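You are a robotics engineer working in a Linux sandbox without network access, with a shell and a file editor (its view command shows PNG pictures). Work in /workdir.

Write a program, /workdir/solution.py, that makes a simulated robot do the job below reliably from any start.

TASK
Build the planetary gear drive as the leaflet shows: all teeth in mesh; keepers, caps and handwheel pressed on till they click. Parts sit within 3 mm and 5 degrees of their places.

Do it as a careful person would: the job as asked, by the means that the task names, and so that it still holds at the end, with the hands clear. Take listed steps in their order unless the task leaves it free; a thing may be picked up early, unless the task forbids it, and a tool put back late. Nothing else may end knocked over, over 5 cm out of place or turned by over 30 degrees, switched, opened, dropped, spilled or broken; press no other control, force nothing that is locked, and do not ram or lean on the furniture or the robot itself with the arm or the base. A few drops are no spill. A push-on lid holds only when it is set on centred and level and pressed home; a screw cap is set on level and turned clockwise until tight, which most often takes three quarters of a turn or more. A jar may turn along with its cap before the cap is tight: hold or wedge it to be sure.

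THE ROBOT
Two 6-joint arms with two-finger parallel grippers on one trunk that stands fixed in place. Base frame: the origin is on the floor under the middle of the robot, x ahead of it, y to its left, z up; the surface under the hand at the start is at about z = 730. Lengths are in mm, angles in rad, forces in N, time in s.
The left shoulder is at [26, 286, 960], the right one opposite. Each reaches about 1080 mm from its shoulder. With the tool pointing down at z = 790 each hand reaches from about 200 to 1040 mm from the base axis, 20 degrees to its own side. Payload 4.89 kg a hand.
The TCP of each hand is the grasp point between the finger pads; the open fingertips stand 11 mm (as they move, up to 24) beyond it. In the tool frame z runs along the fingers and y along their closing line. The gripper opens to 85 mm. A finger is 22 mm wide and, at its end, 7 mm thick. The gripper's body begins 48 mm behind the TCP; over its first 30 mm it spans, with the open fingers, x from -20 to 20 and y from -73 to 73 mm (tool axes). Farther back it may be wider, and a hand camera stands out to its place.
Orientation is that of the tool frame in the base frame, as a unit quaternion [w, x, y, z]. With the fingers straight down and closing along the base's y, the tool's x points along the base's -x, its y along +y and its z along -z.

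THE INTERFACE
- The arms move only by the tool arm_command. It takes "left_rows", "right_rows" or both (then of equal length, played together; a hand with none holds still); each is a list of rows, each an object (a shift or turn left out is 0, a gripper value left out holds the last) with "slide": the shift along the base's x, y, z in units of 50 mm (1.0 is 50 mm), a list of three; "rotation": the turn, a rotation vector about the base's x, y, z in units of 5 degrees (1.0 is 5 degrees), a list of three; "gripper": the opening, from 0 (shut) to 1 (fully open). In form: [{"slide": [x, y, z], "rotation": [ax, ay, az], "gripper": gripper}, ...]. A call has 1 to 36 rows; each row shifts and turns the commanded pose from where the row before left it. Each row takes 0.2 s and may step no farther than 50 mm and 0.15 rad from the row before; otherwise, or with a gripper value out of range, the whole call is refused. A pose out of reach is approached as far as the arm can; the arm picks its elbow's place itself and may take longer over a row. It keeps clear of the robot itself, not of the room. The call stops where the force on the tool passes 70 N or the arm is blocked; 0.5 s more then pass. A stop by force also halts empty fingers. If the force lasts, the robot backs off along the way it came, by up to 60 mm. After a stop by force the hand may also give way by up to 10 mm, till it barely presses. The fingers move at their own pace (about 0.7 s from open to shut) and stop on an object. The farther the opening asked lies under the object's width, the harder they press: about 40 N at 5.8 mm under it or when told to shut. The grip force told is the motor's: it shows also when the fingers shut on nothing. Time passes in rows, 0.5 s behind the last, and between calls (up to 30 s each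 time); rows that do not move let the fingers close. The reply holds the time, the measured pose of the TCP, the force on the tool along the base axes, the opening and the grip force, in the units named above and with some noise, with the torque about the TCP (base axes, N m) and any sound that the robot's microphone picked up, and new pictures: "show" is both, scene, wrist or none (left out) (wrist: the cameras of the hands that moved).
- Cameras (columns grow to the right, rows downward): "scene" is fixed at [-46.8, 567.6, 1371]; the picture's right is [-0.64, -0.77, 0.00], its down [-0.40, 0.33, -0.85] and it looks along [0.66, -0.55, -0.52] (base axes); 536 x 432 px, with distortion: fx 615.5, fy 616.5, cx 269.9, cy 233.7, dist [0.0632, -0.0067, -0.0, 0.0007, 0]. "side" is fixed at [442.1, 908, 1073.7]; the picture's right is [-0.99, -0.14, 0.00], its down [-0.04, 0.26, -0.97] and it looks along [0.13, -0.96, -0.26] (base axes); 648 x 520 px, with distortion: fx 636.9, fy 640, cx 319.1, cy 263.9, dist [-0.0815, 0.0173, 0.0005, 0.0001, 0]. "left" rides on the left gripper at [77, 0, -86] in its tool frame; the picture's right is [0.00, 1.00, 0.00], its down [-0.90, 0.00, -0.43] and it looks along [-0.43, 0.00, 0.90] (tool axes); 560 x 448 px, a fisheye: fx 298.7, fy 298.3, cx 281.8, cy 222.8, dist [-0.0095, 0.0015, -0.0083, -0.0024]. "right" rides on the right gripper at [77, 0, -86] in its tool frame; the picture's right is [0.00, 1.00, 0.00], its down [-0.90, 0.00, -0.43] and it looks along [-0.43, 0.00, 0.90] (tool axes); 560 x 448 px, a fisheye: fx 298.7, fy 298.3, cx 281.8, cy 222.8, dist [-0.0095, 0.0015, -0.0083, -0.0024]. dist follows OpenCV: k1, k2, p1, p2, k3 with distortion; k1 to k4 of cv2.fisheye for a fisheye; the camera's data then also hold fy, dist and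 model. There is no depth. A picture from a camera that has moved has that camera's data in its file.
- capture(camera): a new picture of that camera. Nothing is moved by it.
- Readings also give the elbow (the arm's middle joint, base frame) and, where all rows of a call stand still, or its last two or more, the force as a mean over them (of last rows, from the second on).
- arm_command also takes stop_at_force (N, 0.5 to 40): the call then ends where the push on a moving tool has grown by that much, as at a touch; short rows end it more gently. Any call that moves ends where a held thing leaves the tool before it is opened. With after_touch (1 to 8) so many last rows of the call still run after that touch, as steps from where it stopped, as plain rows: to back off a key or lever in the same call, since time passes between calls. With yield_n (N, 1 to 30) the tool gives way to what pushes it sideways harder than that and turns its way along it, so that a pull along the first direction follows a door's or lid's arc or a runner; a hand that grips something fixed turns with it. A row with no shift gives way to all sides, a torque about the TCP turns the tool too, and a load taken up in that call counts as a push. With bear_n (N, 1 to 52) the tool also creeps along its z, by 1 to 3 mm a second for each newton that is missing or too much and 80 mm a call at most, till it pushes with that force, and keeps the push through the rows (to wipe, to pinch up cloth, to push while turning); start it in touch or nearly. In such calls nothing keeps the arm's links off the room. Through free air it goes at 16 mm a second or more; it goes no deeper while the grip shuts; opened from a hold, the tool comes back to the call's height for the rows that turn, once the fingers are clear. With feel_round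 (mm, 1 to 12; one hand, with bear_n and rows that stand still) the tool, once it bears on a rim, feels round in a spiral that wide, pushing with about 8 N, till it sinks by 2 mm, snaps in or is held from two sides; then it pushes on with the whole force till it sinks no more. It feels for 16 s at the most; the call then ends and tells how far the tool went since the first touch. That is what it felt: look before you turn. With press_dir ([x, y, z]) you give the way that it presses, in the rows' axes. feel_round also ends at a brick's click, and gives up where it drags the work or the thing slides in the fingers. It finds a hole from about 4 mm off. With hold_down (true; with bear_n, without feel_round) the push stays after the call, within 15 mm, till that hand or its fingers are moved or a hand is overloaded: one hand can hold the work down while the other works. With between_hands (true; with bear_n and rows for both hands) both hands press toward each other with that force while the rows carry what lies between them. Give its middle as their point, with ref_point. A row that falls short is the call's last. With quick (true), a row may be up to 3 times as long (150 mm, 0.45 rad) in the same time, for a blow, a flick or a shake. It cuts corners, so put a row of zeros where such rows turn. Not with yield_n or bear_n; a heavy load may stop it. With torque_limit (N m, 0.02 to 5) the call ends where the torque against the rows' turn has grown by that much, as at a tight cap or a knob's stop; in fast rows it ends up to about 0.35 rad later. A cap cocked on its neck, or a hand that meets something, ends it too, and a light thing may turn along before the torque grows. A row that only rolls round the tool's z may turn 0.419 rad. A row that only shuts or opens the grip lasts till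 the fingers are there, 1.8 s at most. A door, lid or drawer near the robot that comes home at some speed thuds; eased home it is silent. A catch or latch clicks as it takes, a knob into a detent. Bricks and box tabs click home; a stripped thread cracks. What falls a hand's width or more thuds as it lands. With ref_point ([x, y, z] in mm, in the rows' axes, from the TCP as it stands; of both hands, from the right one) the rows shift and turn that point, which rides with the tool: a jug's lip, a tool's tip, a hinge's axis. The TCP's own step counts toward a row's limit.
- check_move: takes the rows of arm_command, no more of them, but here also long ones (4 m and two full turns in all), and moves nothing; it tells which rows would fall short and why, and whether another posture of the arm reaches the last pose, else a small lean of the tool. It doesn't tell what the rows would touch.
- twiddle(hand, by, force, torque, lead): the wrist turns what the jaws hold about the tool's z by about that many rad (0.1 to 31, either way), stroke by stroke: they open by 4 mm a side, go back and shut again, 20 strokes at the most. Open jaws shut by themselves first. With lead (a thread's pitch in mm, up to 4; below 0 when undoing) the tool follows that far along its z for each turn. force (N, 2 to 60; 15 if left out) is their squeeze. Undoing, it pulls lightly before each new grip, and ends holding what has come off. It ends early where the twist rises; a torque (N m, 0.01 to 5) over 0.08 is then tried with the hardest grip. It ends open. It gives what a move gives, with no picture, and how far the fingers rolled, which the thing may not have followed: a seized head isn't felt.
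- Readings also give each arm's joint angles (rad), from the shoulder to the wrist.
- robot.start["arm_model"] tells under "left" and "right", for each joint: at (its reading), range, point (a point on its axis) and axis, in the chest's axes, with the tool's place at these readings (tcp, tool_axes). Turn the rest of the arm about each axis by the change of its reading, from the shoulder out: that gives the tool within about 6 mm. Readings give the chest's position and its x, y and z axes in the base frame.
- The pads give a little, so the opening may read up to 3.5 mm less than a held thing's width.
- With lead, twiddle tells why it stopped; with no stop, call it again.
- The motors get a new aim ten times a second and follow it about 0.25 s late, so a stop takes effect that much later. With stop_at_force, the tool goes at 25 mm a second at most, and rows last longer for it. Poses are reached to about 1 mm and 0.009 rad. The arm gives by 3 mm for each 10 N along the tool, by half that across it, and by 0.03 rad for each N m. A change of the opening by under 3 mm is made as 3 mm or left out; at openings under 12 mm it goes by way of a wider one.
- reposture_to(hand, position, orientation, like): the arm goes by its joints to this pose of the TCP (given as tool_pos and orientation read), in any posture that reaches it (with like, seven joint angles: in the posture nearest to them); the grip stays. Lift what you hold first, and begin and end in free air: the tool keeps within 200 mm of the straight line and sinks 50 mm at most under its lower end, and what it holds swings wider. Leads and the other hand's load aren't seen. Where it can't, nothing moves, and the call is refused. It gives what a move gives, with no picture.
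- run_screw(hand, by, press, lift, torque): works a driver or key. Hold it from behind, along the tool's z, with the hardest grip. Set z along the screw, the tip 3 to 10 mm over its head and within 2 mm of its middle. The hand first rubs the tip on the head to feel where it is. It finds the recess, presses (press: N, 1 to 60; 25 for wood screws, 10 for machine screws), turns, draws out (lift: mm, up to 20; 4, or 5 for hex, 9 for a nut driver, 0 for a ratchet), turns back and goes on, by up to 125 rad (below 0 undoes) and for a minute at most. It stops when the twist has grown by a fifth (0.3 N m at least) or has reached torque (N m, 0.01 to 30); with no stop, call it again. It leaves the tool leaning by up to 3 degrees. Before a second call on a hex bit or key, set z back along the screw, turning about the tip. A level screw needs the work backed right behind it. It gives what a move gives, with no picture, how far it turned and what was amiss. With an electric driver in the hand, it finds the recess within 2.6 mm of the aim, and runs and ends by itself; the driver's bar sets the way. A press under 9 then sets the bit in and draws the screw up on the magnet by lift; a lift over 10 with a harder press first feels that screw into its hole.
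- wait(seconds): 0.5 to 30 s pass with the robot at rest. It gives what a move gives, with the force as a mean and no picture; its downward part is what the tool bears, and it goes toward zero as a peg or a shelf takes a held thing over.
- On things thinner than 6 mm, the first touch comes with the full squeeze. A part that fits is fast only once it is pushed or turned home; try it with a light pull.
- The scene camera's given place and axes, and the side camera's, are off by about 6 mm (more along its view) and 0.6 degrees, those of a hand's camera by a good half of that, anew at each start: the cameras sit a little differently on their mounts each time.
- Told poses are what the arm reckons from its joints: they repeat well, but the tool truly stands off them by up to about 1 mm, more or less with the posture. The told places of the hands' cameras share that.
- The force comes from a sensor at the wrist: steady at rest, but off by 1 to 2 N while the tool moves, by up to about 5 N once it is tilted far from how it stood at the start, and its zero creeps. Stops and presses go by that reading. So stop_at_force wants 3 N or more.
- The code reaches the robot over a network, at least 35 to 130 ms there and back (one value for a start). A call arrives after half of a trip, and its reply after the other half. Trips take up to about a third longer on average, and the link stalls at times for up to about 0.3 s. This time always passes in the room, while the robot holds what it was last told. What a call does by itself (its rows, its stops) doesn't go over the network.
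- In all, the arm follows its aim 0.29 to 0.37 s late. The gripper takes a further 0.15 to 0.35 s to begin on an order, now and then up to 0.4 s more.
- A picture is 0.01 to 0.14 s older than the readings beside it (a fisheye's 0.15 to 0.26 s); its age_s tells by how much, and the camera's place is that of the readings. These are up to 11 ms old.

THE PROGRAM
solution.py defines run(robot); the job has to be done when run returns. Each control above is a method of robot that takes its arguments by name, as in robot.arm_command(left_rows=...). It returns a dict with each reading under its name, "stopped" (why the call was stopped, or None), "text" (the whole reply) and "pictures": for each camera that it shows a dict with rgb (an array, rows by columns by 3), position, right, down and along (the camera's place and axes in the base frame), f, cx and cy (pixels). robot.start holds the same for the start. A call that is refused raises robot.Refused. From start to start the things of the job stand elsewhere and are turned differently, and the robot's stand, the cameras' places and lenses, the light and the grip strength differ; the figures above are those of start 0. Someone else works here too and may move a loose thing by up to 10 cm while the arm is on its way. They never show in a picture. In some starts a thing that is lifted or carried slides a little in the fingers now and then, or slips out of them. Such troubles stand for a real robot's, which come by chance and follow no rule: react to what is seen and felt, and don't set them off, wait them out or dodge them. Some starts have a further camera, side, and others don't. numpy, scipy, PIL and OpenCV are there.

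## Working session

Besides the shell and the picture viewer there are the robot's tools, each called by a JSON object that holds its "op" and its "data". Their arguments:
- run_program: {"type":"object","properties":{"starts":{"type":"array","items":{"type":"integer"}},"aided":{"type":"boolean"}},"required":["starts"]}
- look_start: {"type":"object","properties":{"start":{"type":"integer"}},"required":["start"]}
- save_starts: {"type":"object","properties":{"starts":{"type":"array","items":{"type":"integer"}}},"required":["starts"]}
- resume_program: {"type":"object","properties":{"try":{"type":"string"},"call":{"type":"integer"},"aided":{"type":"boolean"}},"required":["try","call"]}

Start 0 reads:
t: 0.0
left_tool_pos: [537.1, 160.8, 1058.1]
left_orientation: [0.001, 0.0, 1.0, 0.0]
left_ft_force: [0.0, 0.0, 0.0]
left_moment: [0.0, 0.0, 0.0]
left_gripper_width: 85.3
left_grip_force: 0.1
left_joint angles: [0.248, 0.101, 0.0, 1.682, 1.784, 1.571, 0.248]
left_elbow: [99.8, 403.0, 1383.0]
right_tool_pos: [549.9, -365.5, 1014.0]
right_orientation: [0.0, 0.0, 1.0, 0.0]
right_ft_force: [0.0, 0.0, 0.0]
right_moment: [0.0, 0.0, 0.0]
right_gripper_width: 85.3
right_grip_force: 0.0
right_joint angles: [-0.164, 0.01, 0.0, 1.895, 1.906, 1.571, -0.164]
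right_elbow: [65.1, -414.1, 1385.0]
chest position: [-0.1, -0.1, 959.9]
chest axes: [[1.0, 0.0, 0.0], [0.0, 1.0, 0.0], [0.0, 0.0, 1.0]]
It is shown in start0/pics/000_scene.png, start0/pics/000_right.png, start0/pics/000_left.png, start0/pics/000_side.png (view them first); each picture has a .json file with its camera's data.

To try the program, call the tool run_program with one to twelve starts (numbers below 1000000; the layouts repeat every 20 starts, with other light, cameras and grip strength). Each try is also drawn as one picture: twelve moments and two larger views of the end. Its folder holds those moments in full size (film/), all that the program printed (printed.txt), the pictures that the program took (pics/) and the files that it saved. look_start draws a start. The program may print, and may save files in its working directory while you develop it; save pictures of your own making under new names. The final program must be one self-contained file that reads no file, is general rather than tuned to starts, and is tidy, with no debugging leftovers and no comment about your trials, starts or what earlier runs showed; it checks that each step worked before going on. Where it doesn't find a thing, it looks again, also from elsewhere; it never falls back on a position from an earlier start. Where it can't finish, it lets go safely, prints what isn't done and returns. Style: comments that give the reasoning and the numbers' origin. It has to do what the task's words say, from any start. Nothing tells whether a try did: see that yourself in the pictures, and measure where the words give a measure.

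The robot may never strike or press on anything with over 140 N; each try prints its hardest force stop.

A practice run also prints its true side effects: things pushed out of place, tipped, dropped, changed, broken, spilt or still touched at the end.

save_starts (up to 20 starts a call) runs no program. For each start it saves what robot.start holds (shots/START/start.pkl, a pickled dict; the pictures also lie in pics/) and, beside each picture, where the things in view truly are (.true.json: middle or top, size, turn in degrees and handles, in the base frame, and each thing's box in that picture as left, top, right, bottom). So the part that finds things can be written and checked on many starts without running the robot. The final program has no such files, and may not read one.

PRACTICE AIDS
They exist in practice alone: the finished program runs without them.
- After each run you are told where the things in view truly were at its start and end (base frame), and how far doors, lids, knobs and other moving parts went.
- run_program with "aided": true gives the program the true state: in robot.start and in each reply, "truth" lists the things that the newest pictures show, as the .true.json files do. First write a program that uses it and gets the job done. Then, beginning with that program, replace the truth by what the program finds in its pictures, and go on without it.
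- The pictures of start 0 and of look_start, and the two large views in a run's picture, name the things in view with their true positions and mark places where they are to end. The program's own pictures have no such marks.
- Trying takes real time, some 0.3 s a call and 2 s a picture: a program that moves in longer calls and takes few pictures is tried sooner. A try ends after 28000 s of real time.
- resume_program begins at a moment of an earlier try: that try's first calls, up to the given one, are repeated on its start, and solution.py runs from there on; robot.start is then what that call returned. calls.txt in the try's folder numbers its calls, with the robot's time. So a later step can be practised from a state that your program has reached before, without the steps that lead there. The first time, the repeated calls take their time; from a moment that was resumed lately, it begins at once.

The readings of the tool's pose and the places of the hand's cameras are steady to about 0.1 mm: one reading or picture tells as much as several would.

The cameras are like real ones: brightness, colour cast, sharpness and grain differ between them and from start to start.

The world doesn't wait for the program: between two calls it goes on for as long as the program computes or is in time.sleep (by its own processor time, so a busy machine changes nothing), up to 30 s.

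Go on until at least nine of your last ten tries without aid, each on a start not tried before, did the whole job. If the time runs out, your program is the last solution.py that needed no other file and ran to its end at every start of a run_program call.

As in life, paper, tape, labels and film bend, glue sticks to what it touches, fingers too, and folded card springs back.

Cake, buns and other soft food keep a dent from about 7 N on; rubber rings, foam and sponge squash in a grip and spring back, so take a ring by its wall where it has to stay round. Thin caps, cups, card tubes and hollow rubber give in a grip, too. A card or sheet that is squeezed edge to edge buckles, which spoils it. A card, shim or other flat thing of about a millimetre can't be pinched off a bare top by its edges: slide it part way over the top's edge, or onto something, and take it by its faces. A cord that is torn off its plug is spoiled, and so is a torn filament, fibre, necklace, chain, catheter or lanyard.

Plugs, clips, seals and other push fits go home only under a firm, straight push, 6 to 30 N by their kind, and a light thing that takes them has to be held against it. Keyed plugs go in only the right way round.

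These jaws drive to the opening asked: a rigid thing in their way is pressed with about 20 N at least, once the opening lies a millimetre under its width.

```bash
cd /workdir; ls -laR . | head -60; cat start0/pics/*.json; nproc; free -g; python3 -c "import cv2, scipy, numpy; print(cv2.__version__, scipy.__version__, numpy.__version__)"; pip list 2>/dev/null
```

```text
.:
total 16
drwxr-xr-x  4 agent agent 4096 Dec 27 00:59 .
drwxr-xr-x 22 root  root  4096 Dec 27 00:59 ..
drwxr-xr-x  2 agent agent 4096 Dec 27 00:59 pics
drwxr-xr-x  3 agent agent 4096 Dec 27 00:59 start0

./pics:
total 8
drwxr-xr-x 2 agent agent 4096 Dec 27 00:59 .
drwxr-xr-x 4 agent agent 4096 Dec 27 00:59 ..

./start0:
total 12
drwxr-xr-x 3 agent agent 4096 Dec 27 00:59 .
drwxr-xr-x 4 agent agent 4096 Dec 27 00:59 ..
drwxr-xr-x 2 agent agent 4096 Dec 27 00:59 pics

./start0/pics:
total 1384
drwxr-xr-x 2 agent agent   4096 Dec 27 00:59 .
drwxr-xr-x 3 agent agent   4096 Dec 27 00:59 ..
-rw-r--r-- 1 agent agent    273 Jan  1  1970 000_left.json
-rw-r--r-- 1 agent agent 336432 Jan  1  1970 000_left.png
-rw-r--r-- 1 agent agent    274 Jan  1  1970 000_right.json
-rw-r--r-- 1 agent agent 310251 Jan  1  1970 000_right.png
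-rw-r--r-- 1 agent agent    272 Jan  1  1970 000_scene.json
-rw-r--r-- 1 agent agent 322626 Jan  1  1970 000_scene.png
-rw-r--r-- 1 agent agent    274 Jan  1  1970 000_side.json
-rw-r--r-- 1 agent agent 414845 Jan  1  1970 000_side.png
{"position": [460.1, 161.1, 1144.4], "right": [0.0008, 1.0, -0.0009], "down": [0.9022, -0.0002, 0.4314], "along": [0.4314, -0.0011, -0.9022], "f": 298.7, "cx": 281.8, "cy": 222.8, "fy": 298.3, "dist": [-0.0095, 0.0015, -0.0083, -0.0024], "model": "fisheye", "age_s": 0.206}{"position": [473.3, -365.6, 1099.0], "right": [0.0007, 1.0, -0.0011], "down": [0.9025, -0.0002, 0.4306], "along": [0.4306, -0.0013, -0.9025], "f": 298.7, "cx": 281.8, "cy": 222.8, "fy": 298.3, "dist": [-0.0095, 0.0015, -0.0083, -0.0024], "model": "fisheye", "age_s": 0.244}{"position": [-46.8, 567.6, 1371.0], "right": [-0.639, -0.7692, 0.0], "down": [-0.4004, 0.3326, -0.8539], "along": [0.6568, -0.5456, -0.5205], "f": 615.5, "cx": 269.9, "cy": 233.7, "fy": 616.5, "dist": [0.0632, -0.0067, -0.0, 0.0007, 0], "model": "radial", "age_s": 0.087}{"position": [442.1, 908.0, 1073.7], "right": [-0.9904, -0.1382, 0.0], "down": [-0.0357, 0.2559, -0.966], "along": [0.1335, -0.9568, -0.2584], "f": 636.9, "cx": 319.1, "cy": 263.9, "fy": 640.0, "dist": [-0.0815, 0.0173, 0.0005, 0.0001, 0], "model": "radial", "age_s": 0.102}2
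               total        used        free      shared  buff/cache   available
Mem:               3           0           3           0           0           3
Swap:              0           0           0
4.12.0 1.16.1 2.3.5
```

View /workdir/start0/pics/000_scene.png

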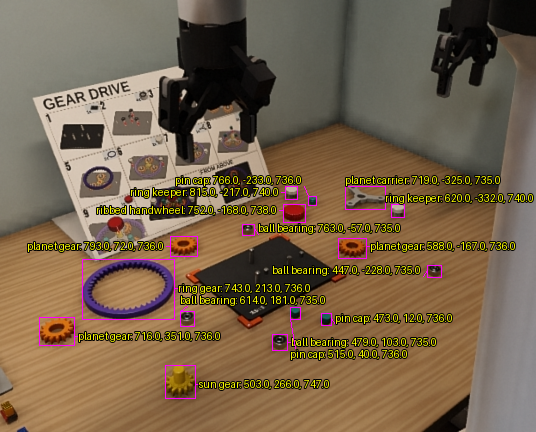

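View /workdir/start0/pics/000_right.png

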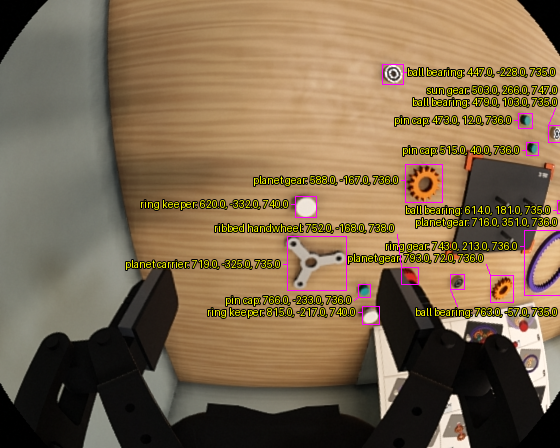

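View /workdir/start0/pics/000_left.png

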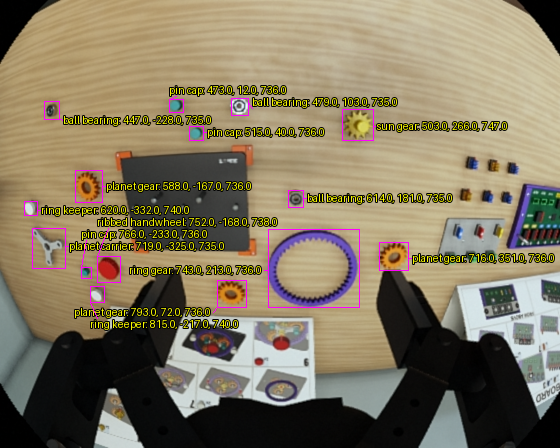

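View /workdir/start0/pics/000_side.png

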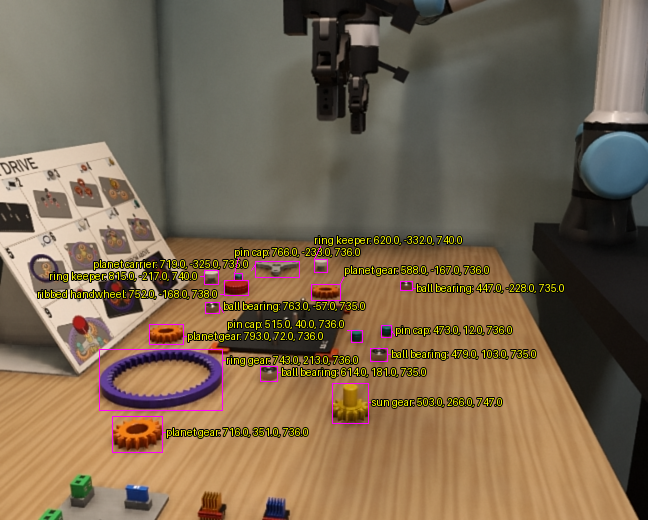

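{"op": "save_starts", "data": {"starts": [0,1,2,3,4,5,6,7,8,9,10,11,12,13,14,15,16,17,18,19]}}

```text
shots/0: start.pkl, pics/000_scene.true.json, pics/000_right.true.json, pics/000_left.true.json, pics/000_side.true.json
shots/1: start.pkl, pics/000_scene.true.json, pics/000_right.true.json, pics/000_left.true.json, pics/000_side.true.json
shots/2: start.pkl, pics/000_scene.true.json, pics/000_right.true.json, pics/000_left.true.json, pics/000_side.true.json
shots/3: start.pkl, pics/000_scene.true.json, pics/000_right.true.json, pics/000_left.true.json, pics/000_side.true.json
shots/4: start.pkl, pics/000_scene.true.json, pics/000_right.true.json, pics/000_left.true.json, pics/000_side.true.json
shots/5: start.pkl, pics/000_scene.true.json, pics/000_right.true.json, pics/000_left.true.json, pics/000_side.true.json
shots/6: start.pkl, pics/000_scene.true.json, pics/000_right.true.json, pics/000_left.true.json, pics/000_side.true.json
shots/7: start.pkl, pics/000_scene.true.json, pics/000_right.true.json, pics/000_left.true.json, pics/000_side.true.json
shots/8: start.pkl, pics/000_scene.true.json, pics/000_right.true.json, pics/000_left.true.json, pics/000_side.true.json
shots/9: start.pkl, pics/000_scene.true.json, pics/000_right.true.json, pics/000_left.true.json, pics/000_side.true.json
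shots/10: start.pkl, pics/000_scene.true.json, pics/000_right.true.json, pics/000_left.true.json, pics/000_side.true.json
shots/11: start.pkl, pics/000_scene.true.json, pics/000_right.true.json, pics/000_left.true.json, pics/000_side.true.json
shots/12: start.pkl, pics/000_scene.true.json, pics/000_right.true.json, pics/000_left.true.json, pics/000_side.true.json
shots/13: start.pkl, pics/000_scene.true.json, pics/000_right.true.json, pics/000_left.true.json, pics/000_side.true.json
shots/14: start.pkl, pics/000_scene.true.json, pics/000_right.true.json, pics/000_left.true.json, pics/000_side.true.json
shots/15: start.pkl, pics/000_scene.true.json, pics/000_right.true.json, pics/000_left.true.json, pics/000_side.true.json
shots/16: start.pkl, pics/000_scene.true.json, pics/000_right.true.json, pics/000_left.true.json, pics/000_side.true.json
shots/17: start.pkl, pics/000_scene.true.json, pics/000_right.true.json, pics/000_left.true.json, pics/000_side.true.json
shots/18: start.pkl, pics/000_scene.true.json, pics/000_right.true.json, pics/000_left.true.json, pics/000_side.true.json
shots/19: start.pkl, pics/000_scene.true.json, pics/000_right.true.json, pics/000_left.true.json, pics/000_side.true.json
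```

```bash
cd /workdir; ls shots/0 shots/0/pics shots/1/pics; cat shots/0/pics/000_left.true.json; echo; python3 -c "
import pickle
d=pickle.load(open('shots/0/start.pkl','rb'))
for k,v in d.items():
    if k=='pictures':
        for c,p in v.items(): print(c,{a:(b if a!='rgb' else b.shape) for a,b in p.items()})
    else: print(k,repr(v))
"
```

```text
shots/0:
pics
start.pkl

shots/0/pics:
000_left.json
000_left.png
000_left.true.json
000_right.json
000_right.png
000_right.true.json
000_scene.json
000_scene.png
000_scene.true.json
000_side.json
000_side.png
000_side.true.json

shots/1/pics:
000_left.json
000_left.png
000_left.true.json
000_right.json
000_right.png
000_right.true.json
000_scene.json
000_scene.png
000_scene.true.json
000_side.json
000_side.png
000_side.true.json
{"time_s": 0.0, "things": [{"name": "ball bearing", "centre": [614.0, 181.0, 735.0], "size": [22.0, 22.0, 11.0], "yaw": 120.0, "tilt": 0, "foot_top_z": [730.0, 741.0], "box": [288, 190, 303, 207]}, {"name": "ball bearing", "centre": [763.0, -57.0, 735.0], "size": [22.0, 22.0, 11.0], "yaw": -80.0, "tilt": 0, "foot_top_z": [730.0, 741.0]}, {"name": "ball bearing", "centre": [479.0, 103.0, 735.0], "size": [22.0, 22.0, 11.0], "yaw": -42.0, "tilt": 0, "foot_top_z": [730.0, 741.0], "box": [231, 98, 248, 115]}, {"name": "ball bearing", "centre": [447.0, -228.0, 735.0], "size": [22.0, 22.0, 11.0], "yaw": -120.0, "tilt": 0, "foot_top_z": [730.0, 741.0], "box": [44, 101, 59, 119]}, {"name": "planet gear", "centre": [588.0, -167.0, 736.0], "size": [50.0, 50.0, 12.0], "yaw": 30.0, "tilt": 0, "foot_top_z": [730.0, 742.0], "box": [75, 170, 102, 202]}, {"name": "planet gear", "centre": [793.0, 72.0, 736.0], "size": [50.0, 50.0, 12.0], "yaw": 77.0, "tilt": 0, "foot_top_z": [730.0, 742.0], "box": [217, 280, 246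, 307]}, {"name": "planet gear", "centre": [716.0, 351.0, 736.0], "size": [50.0, 50.0, 12.0], "yaw": 88.0, "tilt": 0, "foot_top_z": [730.0, 742.0], "box": [379, 242, 408, 270]}, {"name": "sun gear", "centre": [503.0, 266.0, 747.0], "size": [41.0, 41.0, 35.0], "yaw": 26.0, "tilt": 0, "foot_top_z": [730.0, 765.0], "box": [342, 109, 373, 140]}, {"name": "ring gear", "centre": [743.0, 213.0, 736.0], "size": [150.0, 150.0, 12.0], "yaw": -100.0, "tilt": 0, "foot_top_z": [730.0, 742.0], "box": [268, 229, 359, 307]}, {"name": "planet carrier", "centre": [719.0, -325.0, 735.0], "size": [89.0, 80.0, 11.0], "yaw": -111.0, "tilt": 0, "foot_top_z": [730.0, 741.0], "box": [32, 228, 65, 268]}, {"name": "pin cap", "centre": [515.0, 40.0, 736.0], "size": [16.0, 16.0, 13.0], "yaw": -169.0, "tilt": 0, "foot_top_z": [730.0, 743.0], "box": [189, 126, 203, 140]}, {"name": "pin cap", "centre": [473.0, 12.0, 736.0], "size": [16.0, 16.0, 13.0], "yaw": -160.0, "tilt": 0, "foot_top_z": [730.0, 743.0], "box": [169, 99, 183, 112]}, {"name": "pin cap", "centre": [766.0, -233.0, 736.0], "size": [16.0, 16.0, 13.0], "yaw": 82.0, "tilt": 0, "foot_top_z": [730.0, 743.0], "box": [81, 267, 91, 278]}, {"name": "ribbed handwheel", "centre": [752.0, -168.0, 738.0], "size": [44.0, 44.0, 16.0], "yaw": -95.0, "tilt": 0, "foot_top_z": [730.0, 746.0], "box": [97, 256, 120, 282]}, {"name": "ring keeper", "centre": [620.0, -332.0, 740.0], "size": [26.0, 26.0, 21.0], "yaw": -124.0, "tilt": 0, "foot_top_z": [730.0, 751.0], "box": [24, 201, 37, 215]}, {"name": "ring keeper", "centre": [815.0, -217.0, 740.0], "size": [26.0, 26.0, 21.0], "yaw": 174.0, "tilt": 0, "foot_top_z": [730.0, 751.0], "box": [90, 286, 104, 302]}]}
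stopped None
text 't: 0.0\nleft_tool_pos: [537.1, 160.8, 1058.1]\nleft_orientation: [0.001, 0.0, 1.0, 0.0]\nleft_ft_force: [0.0, 0.0, 0.0]\nleft_moment: [0.0, 0.0, 0.0]\nleft_gripper_width: 85.3\nleft_grip_force: 0.1\nleft_joint angles: [0.248, 0.101, 0.0, 1.682, 1.784, 1.571, 0.248]\nleft_elbow: [99.8, 403.0, 1383.0]\nright_tool_pos: [549.9, -365.5, 1014.0]\nright_orientation: [0.0, 0.0, 1.0, 0.0]\nright_ft_force: [0.0, 0.0, 0.0]\nright_moment: [0.0, 0.0, 0.0]\nright_gripper_width: 85.3\nright_grip_force: 0.0\nright_joint angles: [-0.164, 0.01, 0.0, 1.895, 1.906, 1.571, -0.164]\nright_elbow: [65.1, -414.1, 1385.0]\nchest position: [-0.1, -0.1, 959.9]\nchest axes: [[1.0, 0.0, 0.0], [0.0, 1.0, 0.0], [0.0, 0.0, 1.0]]'
t 0.0
left_tool_pos [537.1, 160.8, 1058.1]
left_orientation [0.001, 0.0, 1.0, 0.0]
left_ft_force [0.0, 0.0, 0.0]
left_moment [0.0, 0.0, 0.0]
left_gripper_width 85.3
left_grip_force 0.1
left_joint angles [0.248, 0.101, 0.0, 1.682, 1.784, 1.571, 0.248]
left_elbow [99.8, 403.0, 1383.0]
right_tool_pos [549.9, -365.5, 1014.0]
right_orientation [0.0, 0.0, 1.0, 0.0]
right_ft_force [0.0, 0.0, 0.0]
right_moment [0.0, 0.0, 0.0]
right_gripper_width 85.3
right_grip_force 0.0
right_joint angles [-0.164, 0.01, 0.0, 1.895, 1.906, 1.571, -0.164]
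right_elbow [65.1, -414.1, 1385.0]
chest position [-0.1, -0.1, 959.9]
chest axes [[1.0, 0.0, 0.0], [0.0, 1.0, 0.0], [0.0, 0.0, 1.0]]
scene {'position': array([ -46.8,  567.6, 1371. ]), 'right': array([-0.639 , -0.7692,  0.    ]), 'down': array([-0.4004,  0.3326, -0.8539]), 'along': array([ 0.6568, -0.5456, -0.5205]), 'f': 615.5, 'cx': 269.9, 'cy': 233.7, 'fy': 616.5, 'dist': array([ 0.0632, -0.0067, -0.    ,  0.0007,  0.    ]), 'model': 'radial', 'age_s': 0.087, 'rgb': (432, 536, 3)}
right {'position': array([ 473.3, -365.6, 1099. ]), 'right': array([ 7.0e-04,  1.0e+00, -1.1e-03]), 'down': array([ 9.025e-01, -2.000e-04,  4.306e-01]), 'along': array([ 0.4306, -0.0013, -0.9025]), 'f': 298.7, 'cx': 281.8, 'cy': 222.8, 'fy': 298.3, 'dist': array([-0.0095,  0.0015, -0.0083, -0.0024]), 'model': 'fisheye', 'age_s': 0.244, 'rgb': (448, 560, 3)}
left {'position': array([ 460.1,  161.1, 1144.4]), 'right': array([ 8.e-04,  1.e+00, -9.e-04]), 'down': array([ 9.022e-01, -2.000e-04,  4.314e-01]), 'along': array([ 0.4314, -0.0011, -0.9022]), 'f': 298.7, 'cx': 281.8, 'cy': 222.8, 'fy': 298.3, 'dist': array([-0.0095,  0.0015, -0.0083, -0.0024]), 'model': 'fisheye', 'age_s': 0.206, 'rgb': (448, 560, 3)}
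side {'position': array([ 442.1,  908. , 1073.7]), 'right': array([-0.9904, -0.1382,  0.    ]), 'down': array([-0.0357,  0.2559, -0.966 ]), 'along': array([ 0.1335, -0.9568, -0.2584]), 'f': 636.9, 'cx': 319.1, 'cy': 263.9, 'fy': 640.0, 'dist': array([-0.0815,  0.0173,  0.0005,  0.0001,  0.    ]), 'model': 'radial', 'age_s': 0.102, 'rgb': (520, 648, 3)}
arm_model {'left': {'at': [0.24801, 0.10071, 0.0, 1.68267, 1.78442, 1.57062, 0.24853], 'range': [[-2.96706, 2.96706], [-1.65806, 1.95477], [0.0, 0.0], [0.03491, 2.86234], [-1.15192, 4.76475], [-2.96706, 2.96706], [-3.05433, 3.05433]], 'point': [[60.0, 420.0, 0.0], [26.1, 286.2, 0.0], [26.1, 286.2, 0.0], [99.7, 402.7, 422.8], [471.1, 308.7, 340.1], [440.0, 185.5, 340.1], [537.0, 161.0, 240.2]], 'axis': [[0.0, 0.0, -1.0], [0.2455, 0.9694, 0.0], [0.0, 0.0, 0.0], [0.2455, 0.9694, 0.0], [-0.2455, -0.9694, 0.0], [0.9694, -0.2455, 0.001], [-0.0009, 0.0004, 1.0]], 'slides': [False, False, False, False, False, False, False], 'tcp': [537.1, 160.9, 98.2], 'tool_axes': [[-1.0, -0.0004, -0.0009], [-0.0004, 1.0, -0.0004], [0.0009, -0.0004, -1.0]]}, 'right': {'at': [-0.16441, 0.0103, 0.0, 1.89595, 1.9059, 1.57115, -0.16441], 'range': [[-2.96706, 2.96706], [-1.65806, 1.95477], [0.0, 0.0], [0.03491, 2.86234], [-1.15192, 4.76475], [-2.96706, 2.96706], [-3.05433, 3.05433]], 'point': [[60.0, -420.0, 0.0], [82.6, -283.9, 0.0], [82.6, -283.9, 0.0], [65.4, -413.8, 425.0], [430.6, -474.4, 296.0], [451.4, -349.1, 296.0], [550.0, -365.5, 195.9]], 'axis': [[0.0, 0.0, 1.0], [0.1636, 0.9865, 0.0], [0.0, 0.0, 0.0], [0.1636, 0.9865, 0.0], [-0.1636, -0.9865, 0.0], [-0.9865, 0.1636, 0.0003], [-0.0003, -0.0004, -1.0]], 'slides': [False, False, False, False, False, False, False], 'tcp': [550.0, -365.5, 53.9], 'tool_axes': [[-1.0, -0.0001, 0.0003], [-0.0001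, 1.0, -0.0004], [-0.0003, -0.0004, -1.0]]}}
```

```bash
cd /workdir; cat > mont.py <<'EOF'
import sys, cv2, numpy as np
def mont(files, cols, out, scale=1.0):
    ims=[cv2.imread(f) if isinstance(f,str) else f for f in files]
    h=max(i.shape[0] for i in ims); w=max(i.shape[1] for i in ims)
    rows=(len(ims)+cols-1)//cols
    M=np.zeros((rows*h,cols*w,3),np.uint8)
    for k,i in enumerate(ims):
        M[(k//cols)*h:(k//cols)*h+i.shape[0],(k%cols)*w:(k%cols)*w+i.shape[1]]=i
    if scale!=1: M=cv2.resize(M,None,fx=scale,fy=scale,interpolation=cv2.INTER_CUBIC if scale>1 else cv2.INTER_AREA)
    cv2.imwrite(out,M)
if __name__=='__main__':
    mont(sys.argv[4:],int(sys.argv[2]),sys.argv[1],float(sys.argv[3]))
EOF
mkdir -p v; python3 mont.py v/a.png 3 1 shots/{0,1,2,3,4,5,6,7,8}/pics/000_scene.png; python3 mont.py v/b.png 3 1 shots/{0,1,2,3,4,5,6,7,8}/pics/000_left.png
python3 - <<'EOF'
import json,glob,pickle
for s in range(20):
    d=pickle.load(open(f'/workdir/shots/{s}/start.pkl','rb'))
    seen={}
    for f in glob.glob(f'/workdir/shots/{s}/pics/*.true.json'):
        for t in json.load(open(f))['things']:
            seen[(t['name'],tuple(t['centre']))]=t
    from collections import Counter
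    c=Counter((k[0],tuple(t['size']),t['foot_top_z'][0]) for k,t in seen.items())
    print(s,d['left_tool_pos'],d['right_tool_pos'],d['chest position'],list(d['pictures']))
    print('   ',[(k[0].split()[-1],k[1],v) for k,v in sorted(c.items())], set(k[2] for k in c))
EOF
```

```text
0 [537.1, 160.8, 1058.1] [549.9, -365.5, 1014.0] [-0.1, -0.1, 959.9] ['scene', 'right', 'left', 'side']
    [('bearing', (22.0, 22.0, 11.0), 4), ('cap', (16.0, 16.0, 13.0), 3), ('carrier', (89.0, 80.0, 11.0), 1), ('gear', (50.0, 50.0, 12.0), 3), ('handwheel', (44.0, 44.0, 16.0), 1), ('gear', (150.0, 150.0, 12.0), 1), ('keeper', (26.0, 26.0, 21.0), 2), ('gear', (41.0, 41.0, 35.0), 1)] {730.0}
1 [632.5, 292.6, 984.3] [614.1, -371.9, 1015.3] [0.1, 0.1, 960.2] ['scene', 'right', 'left', 'side']
    [('bearing', (22.0, 22.0, 11.0), 4), ('cap', (16.0, 16.0, 13.0), 3), ('carrier', (89.0, 80.0, 11.0), 1), ('gear', (50.0, 50.0, 12.0), 3), ('handwheel', (44.0, 44.0, 16.0), 1), ('gear', (150.0, 150.0, 12.0), 1), ('keeper', (26.0, 26.0, 21.0), 2), ('gear', (41.0, 41.0, 35.0), 1)] {730.0}
2 [601.3, 223.6, 991.4] [663.9, -357.4, 1001.9] [-0.0, 0.1, 960.0] ['scene', 'right', 'left', 'side']
    [('bearing', (22.0, 22.0, 11.0), 4), ('cap', (16.0, 16.0, 13.0), 3), ('carrier', (89.0, 80.0, 11.0), 1), ('gear', (50.0, 50.0, 12.0), 3), ('handwheel', (44.0, 44.0, 16.0), 1), ('gear', (150.0, 150.0, 12.0), 1), ('keeper', (26.0, 26.0, 21.0), 2), ('gear', (41.0, 41.0, 35.0), 1)] {730.0}
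3 [565.4, 189.3, 992.6] [576.8, -359.4, 1069.8] [-0.0, 0.0, 959.9] ['scene', 'right', 'left', 'side']
    [('bearing', (22.0, 22.0, 11.0), 4), ('cap', (16.0, 16.0, 13.0), 3), ('carrier', (89.0, 80.0, 11.0), 1), ('gear', (50.0, 50.0, 12.0), 3), ('handwheel', (44.0, 44.0, 16.0), 1), ('gear', (150.0, 150.0, 12.0), 1), ('keeper', (26.0, 26.0, 21.0), 2), ('gear', (41.0, 41.0, 35.0), 1)] {730.0}
4 [539.5, 154.0, 1031.7] [607.4, -406.5, 970.3] [-0.1, -0.0, 960.0] ['scene', 'right', 'left', 'side']
    [('bearing', (22.0, 22.0, 11.0), 4), ('cap', (16.0, 16.0, 13.0), 3), ('carrier', (89.0, 80.0, 11.0), 1), ('gear', (50.0, 50.0, 12.0), 3), ('handwheel', (44.0, 44.0, 16.0), 1), ('gear', (150.0, 150.0, 12.0), 1), ('keeper', (26.0, 26.0, 21.0), 2), ('gear', (41.0, 41.0, 35.0), 1)] {730.0}
5 [557.3, 57.8, 1024.9] [511.6, -440.8, 980.1] [0.0, 0.0, 959.8] ['scene', 'right', 'left', 'side']
    [('bearing', (22.0, 22.0, 11.0), 4), ('cap', (16.0, 16.0, 13.0), 3), ('carrier', (89.0, 80.0, 11.0), 1), ('gear', (50.0, 50.0, 12.0), 3), ('handwheel', (44.0, 44.0, 16.0), 1), ('gear', (150.0, 150.0, 12.0), 1), ('keeper', (26.0, 26.0, 21.0), 2), ('gear', (41.0, 41.0, 35.0), 1)] {730.0}
6 [530.7, 179.1, 972.1] [711.1, -322.4, 1003.1] [-0.0, 0.1, 959.9] ['scene', 'right', 'left', 'side']
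    [('bearing', (22.0, 22.0, 11.0), 4), ('cap', (16.0, 16.0, 13.0), 3), ('carrier', (89.0, 80.0, 11.0), 1), ('gear', (50.0, 50.0, 12.0), 3), ('handwheel', (44.0, 44.0, 16.0), 1), ('gear', (150.0, 150.0, 12.0), 1), ('keeper', (26.0, 26.0, 21.0), 2), ('gear', (41.0, 41.0, 35.0), 1)] {730.0}
7 [557.9, 52.6, 1026.7] [581.6, -417.4, 1040.1] [0.1, -0.0, 959.8] ['scene', 'right', 'left', 'side']
    [('bearing', (22.0, 22.0, 11.0), 4), ('cap', (16.0, 16.0, 13.0), 3), ('carrier', (89.0, 80.0, 11.0), 1), ('gear', (50.0, 50.0, 12.0), 3), ('handwheel', (44.0, 44.0, 16.0), 1), ('gear', (150.0, 150.0, 12.0), 1), ('keeper', (26.0, 26.0, 21.0), 2), ('gear', (41.0, 41.0, 35.0), 1)] {730.0}
8 [546.3, 126.5, 1048.6] [613.1, -336.2, 996.2] [-0.1, 0.1, 959.9] ['scene', 'right', 'left', 'side']
    [('bearing', (22.0, 22.0, 11.0), 4), ('cap', (16.0, 16.0, 13.0), 3), ('carrier', (89.0, 80.0, 11.0), 1), ('gear', (50.0, 50.0, 12.0), 3), ('handwheel', (44.0, 44.0, 16.0), 1), ('gear', (150.0, 150.0, 12.0), 1), ('keeper', (26.0, 26.0, 21.0), 2), ('gear', (41.0, 41.0, 35.0), 1)] {730.0}
9 [549.3, 108.4, 1041.4] [559.7, -394.3, 979.6] [0.1, 0.0, 960.0] ['scene', 'right', 'left', 'side']
    [('bearing', (22.0, 22.0, 11.0), 4), ('cap', (16.0, 16.0, 13.0), 3), ('carrier', (89.0, 80.0, 11.0), 1), ('gear', (50.0, 50.0, 12.0), 3), ('handwheel', (44.0, 44.0, 16.0), 1), ('gear', (150.0, 150.0, 12.0), 1), ('keeper', (26.0, 26.0, 21.0), 2), ('gear', (41.0, 41.0, 35.0), 1)] {730.0}
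10 [618.7, 142.2, 1023.9] [501.2, -343.4, 972.2] [-0.0, -0.2, 960.2] ['scene', 'right', 'left', 'side']
    [('bearing', (22.0, 22.0, 11.0), 4), ('cap', (16.0, 16.0, 13.0), 3), ('carrier', (89.0, 80.0, 11.0), 1), ('gear', (50.0, 50.0, 12.0), 3), ('handwheel', (44.0, 44.0, 16.0), 1), ('gear', (150.0, 150.0, 12.0), 1), ('keeper', (26.0, 26.0, 21.0), 2), ('gear', (41.0, 41.0, 35.0), 1)] {730.0}
11 [640.9, 35.0, 986.0] [404.9, -387.5, 1042.1] [-0.0, 0.1, 960.2] ['scene', 'right', 'left', 'side']
    [('bearing', (22.0, 22.0, 11.0), 4), ('cap', (16.0, 16.0, 13.0), 3), ('carrier', (89.0, 80.0, 11.0), 1), ('gear', (50.0, 50.0, 12.0), 3), ('handwheel', (44.0, 44.0, 16.0), 1), ('gear', (150.0, 150.0, 12.0), 1), ('keeper', (26.0, 26.0, 21.0), 2), ('gear', (41.0, 41.0, 35.0), 1)] {730.0}
12 [544.5, 132.5, 1061.6] [541.1, -350.0, 1022.5] [-0.1, -0.2, 959.8] ['scene', 'right', 'left', 'side']
    [('bearing', (22.0, 22.0, 11.0), 4), ('cap', (16.0, 16.0, 13.0), 3), ('carrier', (89.0, 80.0, 11.0), 1), ('gear', (50.0, 50.0, 12.0), 3), ('handwheel', (44.0, 44.0, 16.0), 1), ('gear', (150.0, 150.0, 12.0), 1), ('keeper', (26.0, 26.0, 21.0), 2), ('gear', (41.0, 41.0, 35.0), 1)] {730.0}
13 [640.5, 118.0, 992.1] [610.3, -387.3, 970.7] [0.1, -0.1, 960.0] ['scene', 'right', 'left', 'side']
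    [('bearing', (22.0, 22.0, 11.0), 4), ('cap', (16.0, 16.0, 13.0), 3), ('carrier', (89.0, 80.0, 11.0), 1), ('gear', (50.0, 50.0, 12.0), 3), ('handwheel', (44.0, 44.0, 16.0), 1), ('gear', (150.0, 150.0, 12.0), 1), ('keeper', (26.0, 26.0, 21.0), 2), ('gear', (41.0, 41.0, 35.0), 1)] {730.0}
14 [541.0, 144.4, 978.7] [518.8, -366.6, 1023.2] [-0.2, 0.0, 960.0] ['scene', 'right', 'left', 'side']
    [('bearing', (22.0, 22.0, 11.0), 4), ('cap', (16.0, 16.0, 13.0), 3), ('carrier', (89.0, 80.0, 11.0), 1), ('gear', (50.0, 50.0, 12.0), 3), ('handwheel', (44.0, 44.0, 16.0), 1), ('gear', (150.0, 150.0, 12.0), 1), ('keeper', (26.0, 26.0, 21.0), 2), ('gear', (41.0, 41.0, 35.0), 1)] {730.0}
15 [669.4, 259.3, 985.9] [608.7, -346.3, 1026.3] [0.0, 0.0, 960.0] ['scene', 'right', 'left', 'side']
    [('bearing', (22.0, 22.0, 11.0), 4), ('cap', (16.0, 16.0, 13.0), 3), ('carrier', (89.0, 80.0, 11.0), 1), ('gear', (50.0, 50.0, 12.0), 3), ('handwheel', (44.0, 44.0, 16.0), 1), ('gear', (150.0, 150.0, 12.0), 1), ('keeper', (26.0, 26.0, 21.0), 2), ('gear', (41.0, 41.0, 35.0), 1)] {730.0}
16 [618.5, 159.2, 1002.6] [533.7, -428.9, 997.4] [-0.1, 0.1, 960.0] ['scene', 'right', 'left', 'side']
    [('bearing', (22.0, 22.0, 11.0), 4), ('cap', (16.0, 16.0, 13.0), 3), ('carrier', (89.0, 80.0, 11.0), 1), ('gear', (50.0, 50.0, 12.0), 3), ('handwheel', (44.0, 44.0, 16.0), 1), ('gear', (150.0, 150.0, 12.0), 1), ('keeper', (26.0, 26.0, 21.0), 2), ('gear', (41.0, 41.0, 35.0), 1)] {730.0}
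17 [640.2, 135.0, 1050.3] [601.1, -393.4, 1018.1] [-0.0, -0.1, 959.9] ['scene', 'right', 'left', 'side']
    [('bearing', (22.0, 22.0, 11.0), 4), ('cap', (16.0, 16.0, 13.0), 3), ('carrier', (89.0, 80.0, 11.0), 1), ('gear', (50.0, 50.0, 12.0), 3), ('handwheel', (44.0, 44.0, 16.0), 1), ('gear', (150.0, 150.0, 12.0), 1), ('keeper', (26.0, 26.0, 21.0), 2), ('gear', (41.0, 41.0, 35.0), 1)] {730.0}
18 [553.8, 86.4, 1023.8] [579.1, -497.8, 1028.4] [-0.1, -0.1, 960.0] ['scene', 'right', 'left', 'side']
    [('bearing', (22.0, 22.0, 11.0), 4), ('cap', (16.0, 16.0, 13.0), 3), ('carrier', (89.0, 80.0, 11.0), 1), ('gear', (50.0, 50.0, 12.0), 3), ('handwheel', (44.0, 44.0, 16.0), 1), ('gear', (150.0, 150.0, 12.0), 1), ('keeper', (26.0, 26.0, 21.0), 2), ('gear', (41.0, 41.0, 35.0), 1)] {730.0}
19 [556.0, 69.4, 1039.5] [378.1, -414.0, 1041.3] [-0.0, 0.0, 959.9] ['scene', 'right', 'left', 'side']
    [('bearing', (22.0, 22.0, 11.0), 4), ('cap', (16.0, 16.0, 13.0), 3), ('carrier', (89.0, 80.0, 11.0), 1), ('gear', (50.0, 50.0, 12.0), 3), ('handwheel', (44.0, 44.0, 16.0), 1), ('gear', (150.0, 150.0, 12.0), 1), ('keeper', (26.0, 26.0, 21.0), 2), ('gear', (41.0, 41.0, 35.0), 1)] {730.0}
```

View /workdir/v/a.png

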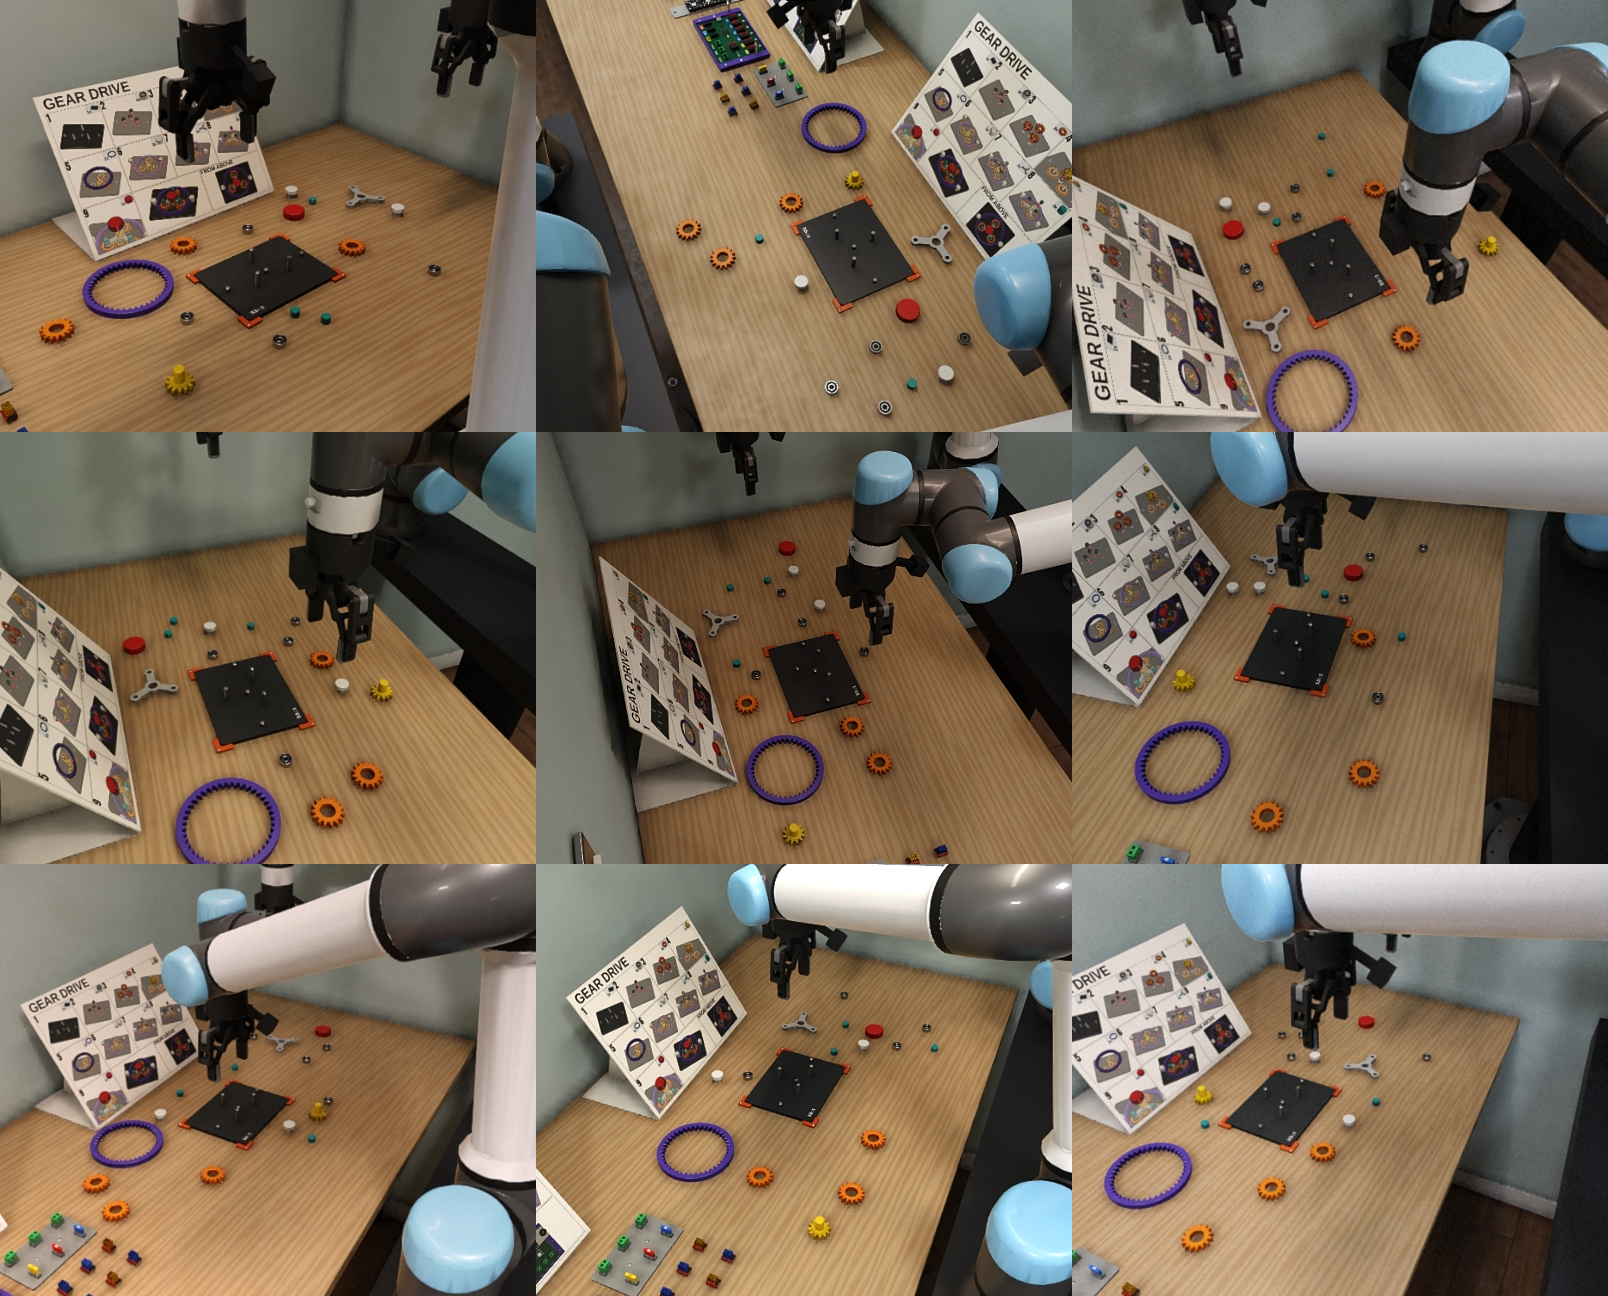

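View /workdir/v/b.png

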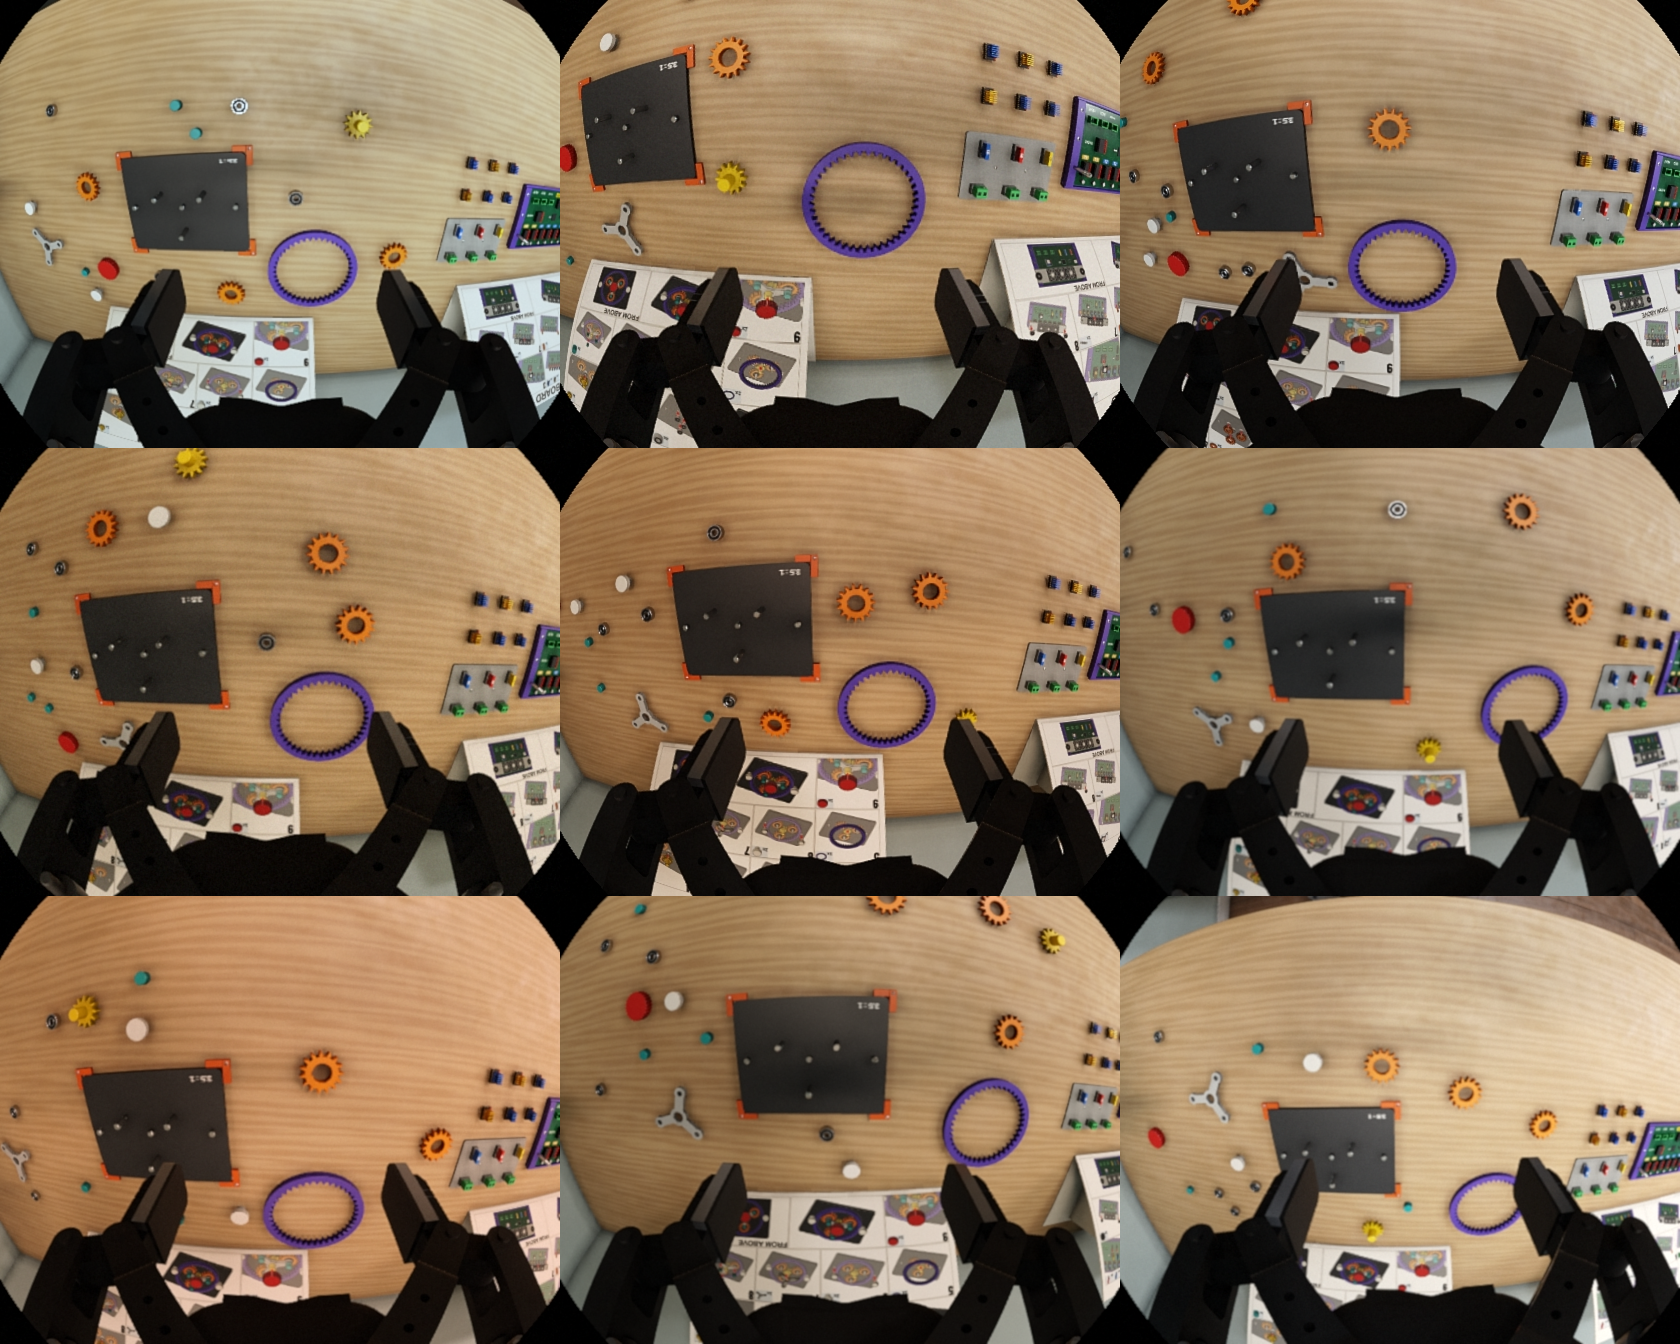

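```bash
cd /workdir; python3 - <<'EOF'
import json,glob,pickle,cv2,numpy as np
img=np.full((800,1200,3),255,np.uint8)
col={'ball bearing':(80,80,80),'planet gear':(0,128,255),'sun gear':(0,200,220),'ring gear':(200,0,120),'planet carrier':(160,160,160),'pin cap':(160,160,0),'ribbed handwheel':(0,0,220),'ring keeper':(255,180,180)}
from collections import defaultdict
R=defaultdict(list); gaps=[]
for s in range(20):
    seen={}
    for f in glob.glob(f'/workdir/shots/{s}/pics/*.true.json'):
        for t in json.load(open(f))['things']:
            seen[(t['name'],tuple(t['centre']))]=t
    T=list(seen.values())
    for t in T:
        x,y,z=t['centre']; R[t['name']].append((x,y))
        cv2.circle(img,(int(600-y),int(1050-x)),int(t['size'][0]/2),col[t['name']],1,cv2.LINE_AA)
    for i,a in enumerate(T):
        for b in T[:i]:
            gaps.append((np.hypot(a['centre'][0]-b['centre'][0],a['centre'][1]-b['centre'][1])-a['size'][0]/2-b['size'][0]/2,s,a['name'],b['name']))
for k,v in R.items(): v=np.array(v); print(k,v.min(0),v.max(0))
print(sorted(gaps)[:20])
cv2.imwrite('v/a.png',img)
EOF
cat > solution.py <<'EOF'
import numpy as np
from scipy.spatial.transform import Rotation as Rot
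def quatR(q): return Rot.from_quat([q[1],q[2],q[3],q[0]])
DOWN=Rot.from_matrix(np.diag([-1.,1,-1]))
class A:
    def __init__(s,robot):
        s.r=robot; s.last=robot.start
        s.p={h:np.array(robot.start[h+'_tool_pos']) for h in('left','right')}
        s.R={h:quatR(robot.start[h+'_orientation']) for h in('left','right')}
    def go(s,h,p,R,g=None,**kw):
        d=np.array(p)-s.p[h]; w=(R*s.R[h].inv()).as_rotvec()
        n=int(max(1,np.ceil(np.linalg.norm(d)/35),np.ceil(np.linalg.norm(w)/0.12)))
        row={'slide':list(d/n/50),'rotation':list(np.degrees(w)/n/5)}
        if g is not None: row['gripper']=g
        r=s.r.arm_command(**{h+'_rows':[row]*n},**kw)
        s.p[h]=np.array(p,float); s.R[h]=R
        print(p, r['text'])
        return r
def run(robot):
    a=A(robot)
    def look(cam,tilt,yaw=0):
        # camera at cam, looking tilt degrees forward from straight down
        R=Rot.from_euler('z',yaw,degrees=True)*Rot.from_euler('y',-(tilt-25.5),degrees=True)*DOWN
        p=np.array(cam)-R.apply([77,0,-86])
        a.go('left',p,R)
        robot.capture(camera='left')
    look([560,50,1050],55)
    look([650,50,1000],55)
    for y in (180,90,0,-80):
        look([730,y,980],60)
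        look([700,y,910],60)
EOF
```

```text
ball bearing [ 320. -425.] [883. 181.]
planet gear [ 294. -167.] [849. 392.]
sun gear [ 316. -147.] [894. 372.]
ring gear [673. 125.] [866. 322.]
planet carrier [ 623. -349.] [824.  92.]
pin cap [ 305. -498.] [902. 132.]
ribbed handwheel [ 481. -491.] [801.  60.]
ring keeper [ 366. -455.] [923. 117.]
[(np.float64(14.850288425444035), 2, 'planet carrier', 'ring gear'), (np.float64(19.06518659932803), 16, 'planet gear', 'planet gear'), (np.float64(20.074048688850368), 6, 'ring keeper', 'ring gear'), (np.float64(21.26164427839479), 9, 'pin cap', 'ball bearing'), (np.float64(23.384682042344295), 2, 'ring keeper', 'pin cap'), (np.float64(24.656097709406993), 11, 'planet carrier', 'ball bearing'), (np.float64(25.407206622349037), 5, 'pin cap', 'ball bearing'), (np.float64(25.553338819890925), 2, 'pin cap', 'ball bearing'), (np.float64(27.666553901617306), 18, 'ring gear', 'sun gear'), (np.float64(28.543198357419243), 10, 'pin cap', 'planet carrier'), (np.float64(28.634021455258214), 17, 'pin cap', 'ball bearing'), (np.float64(28.80354318352215), 2, 'ball bearing', 'ball bearing'), (np.float64(28.906953242155822), 9, 'sun gear', 'ball bearing'), (np.float64(29.429563482495162), 8, 'ball bearing', 'ball bearing'), (np.float64(30.28506932918696), 19, 'ribbed handwheel', 'ball bearing'), (np.float64(30.54609587543949), 0, 'ring keeper', 'pin cap'), (np.float64(30.57253821135398), 6, 'sun gear', 'ball bearing'), (np.float64(31.522985469357465), 6, 'planet carrier', 'ball bearing'), (np.float64(31.594072814849824), 15, 'ring gear', 'planet gear'), (np.float64(31.98386886924694), 17, 'ribbed handwheel', 'pin cap')]
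```

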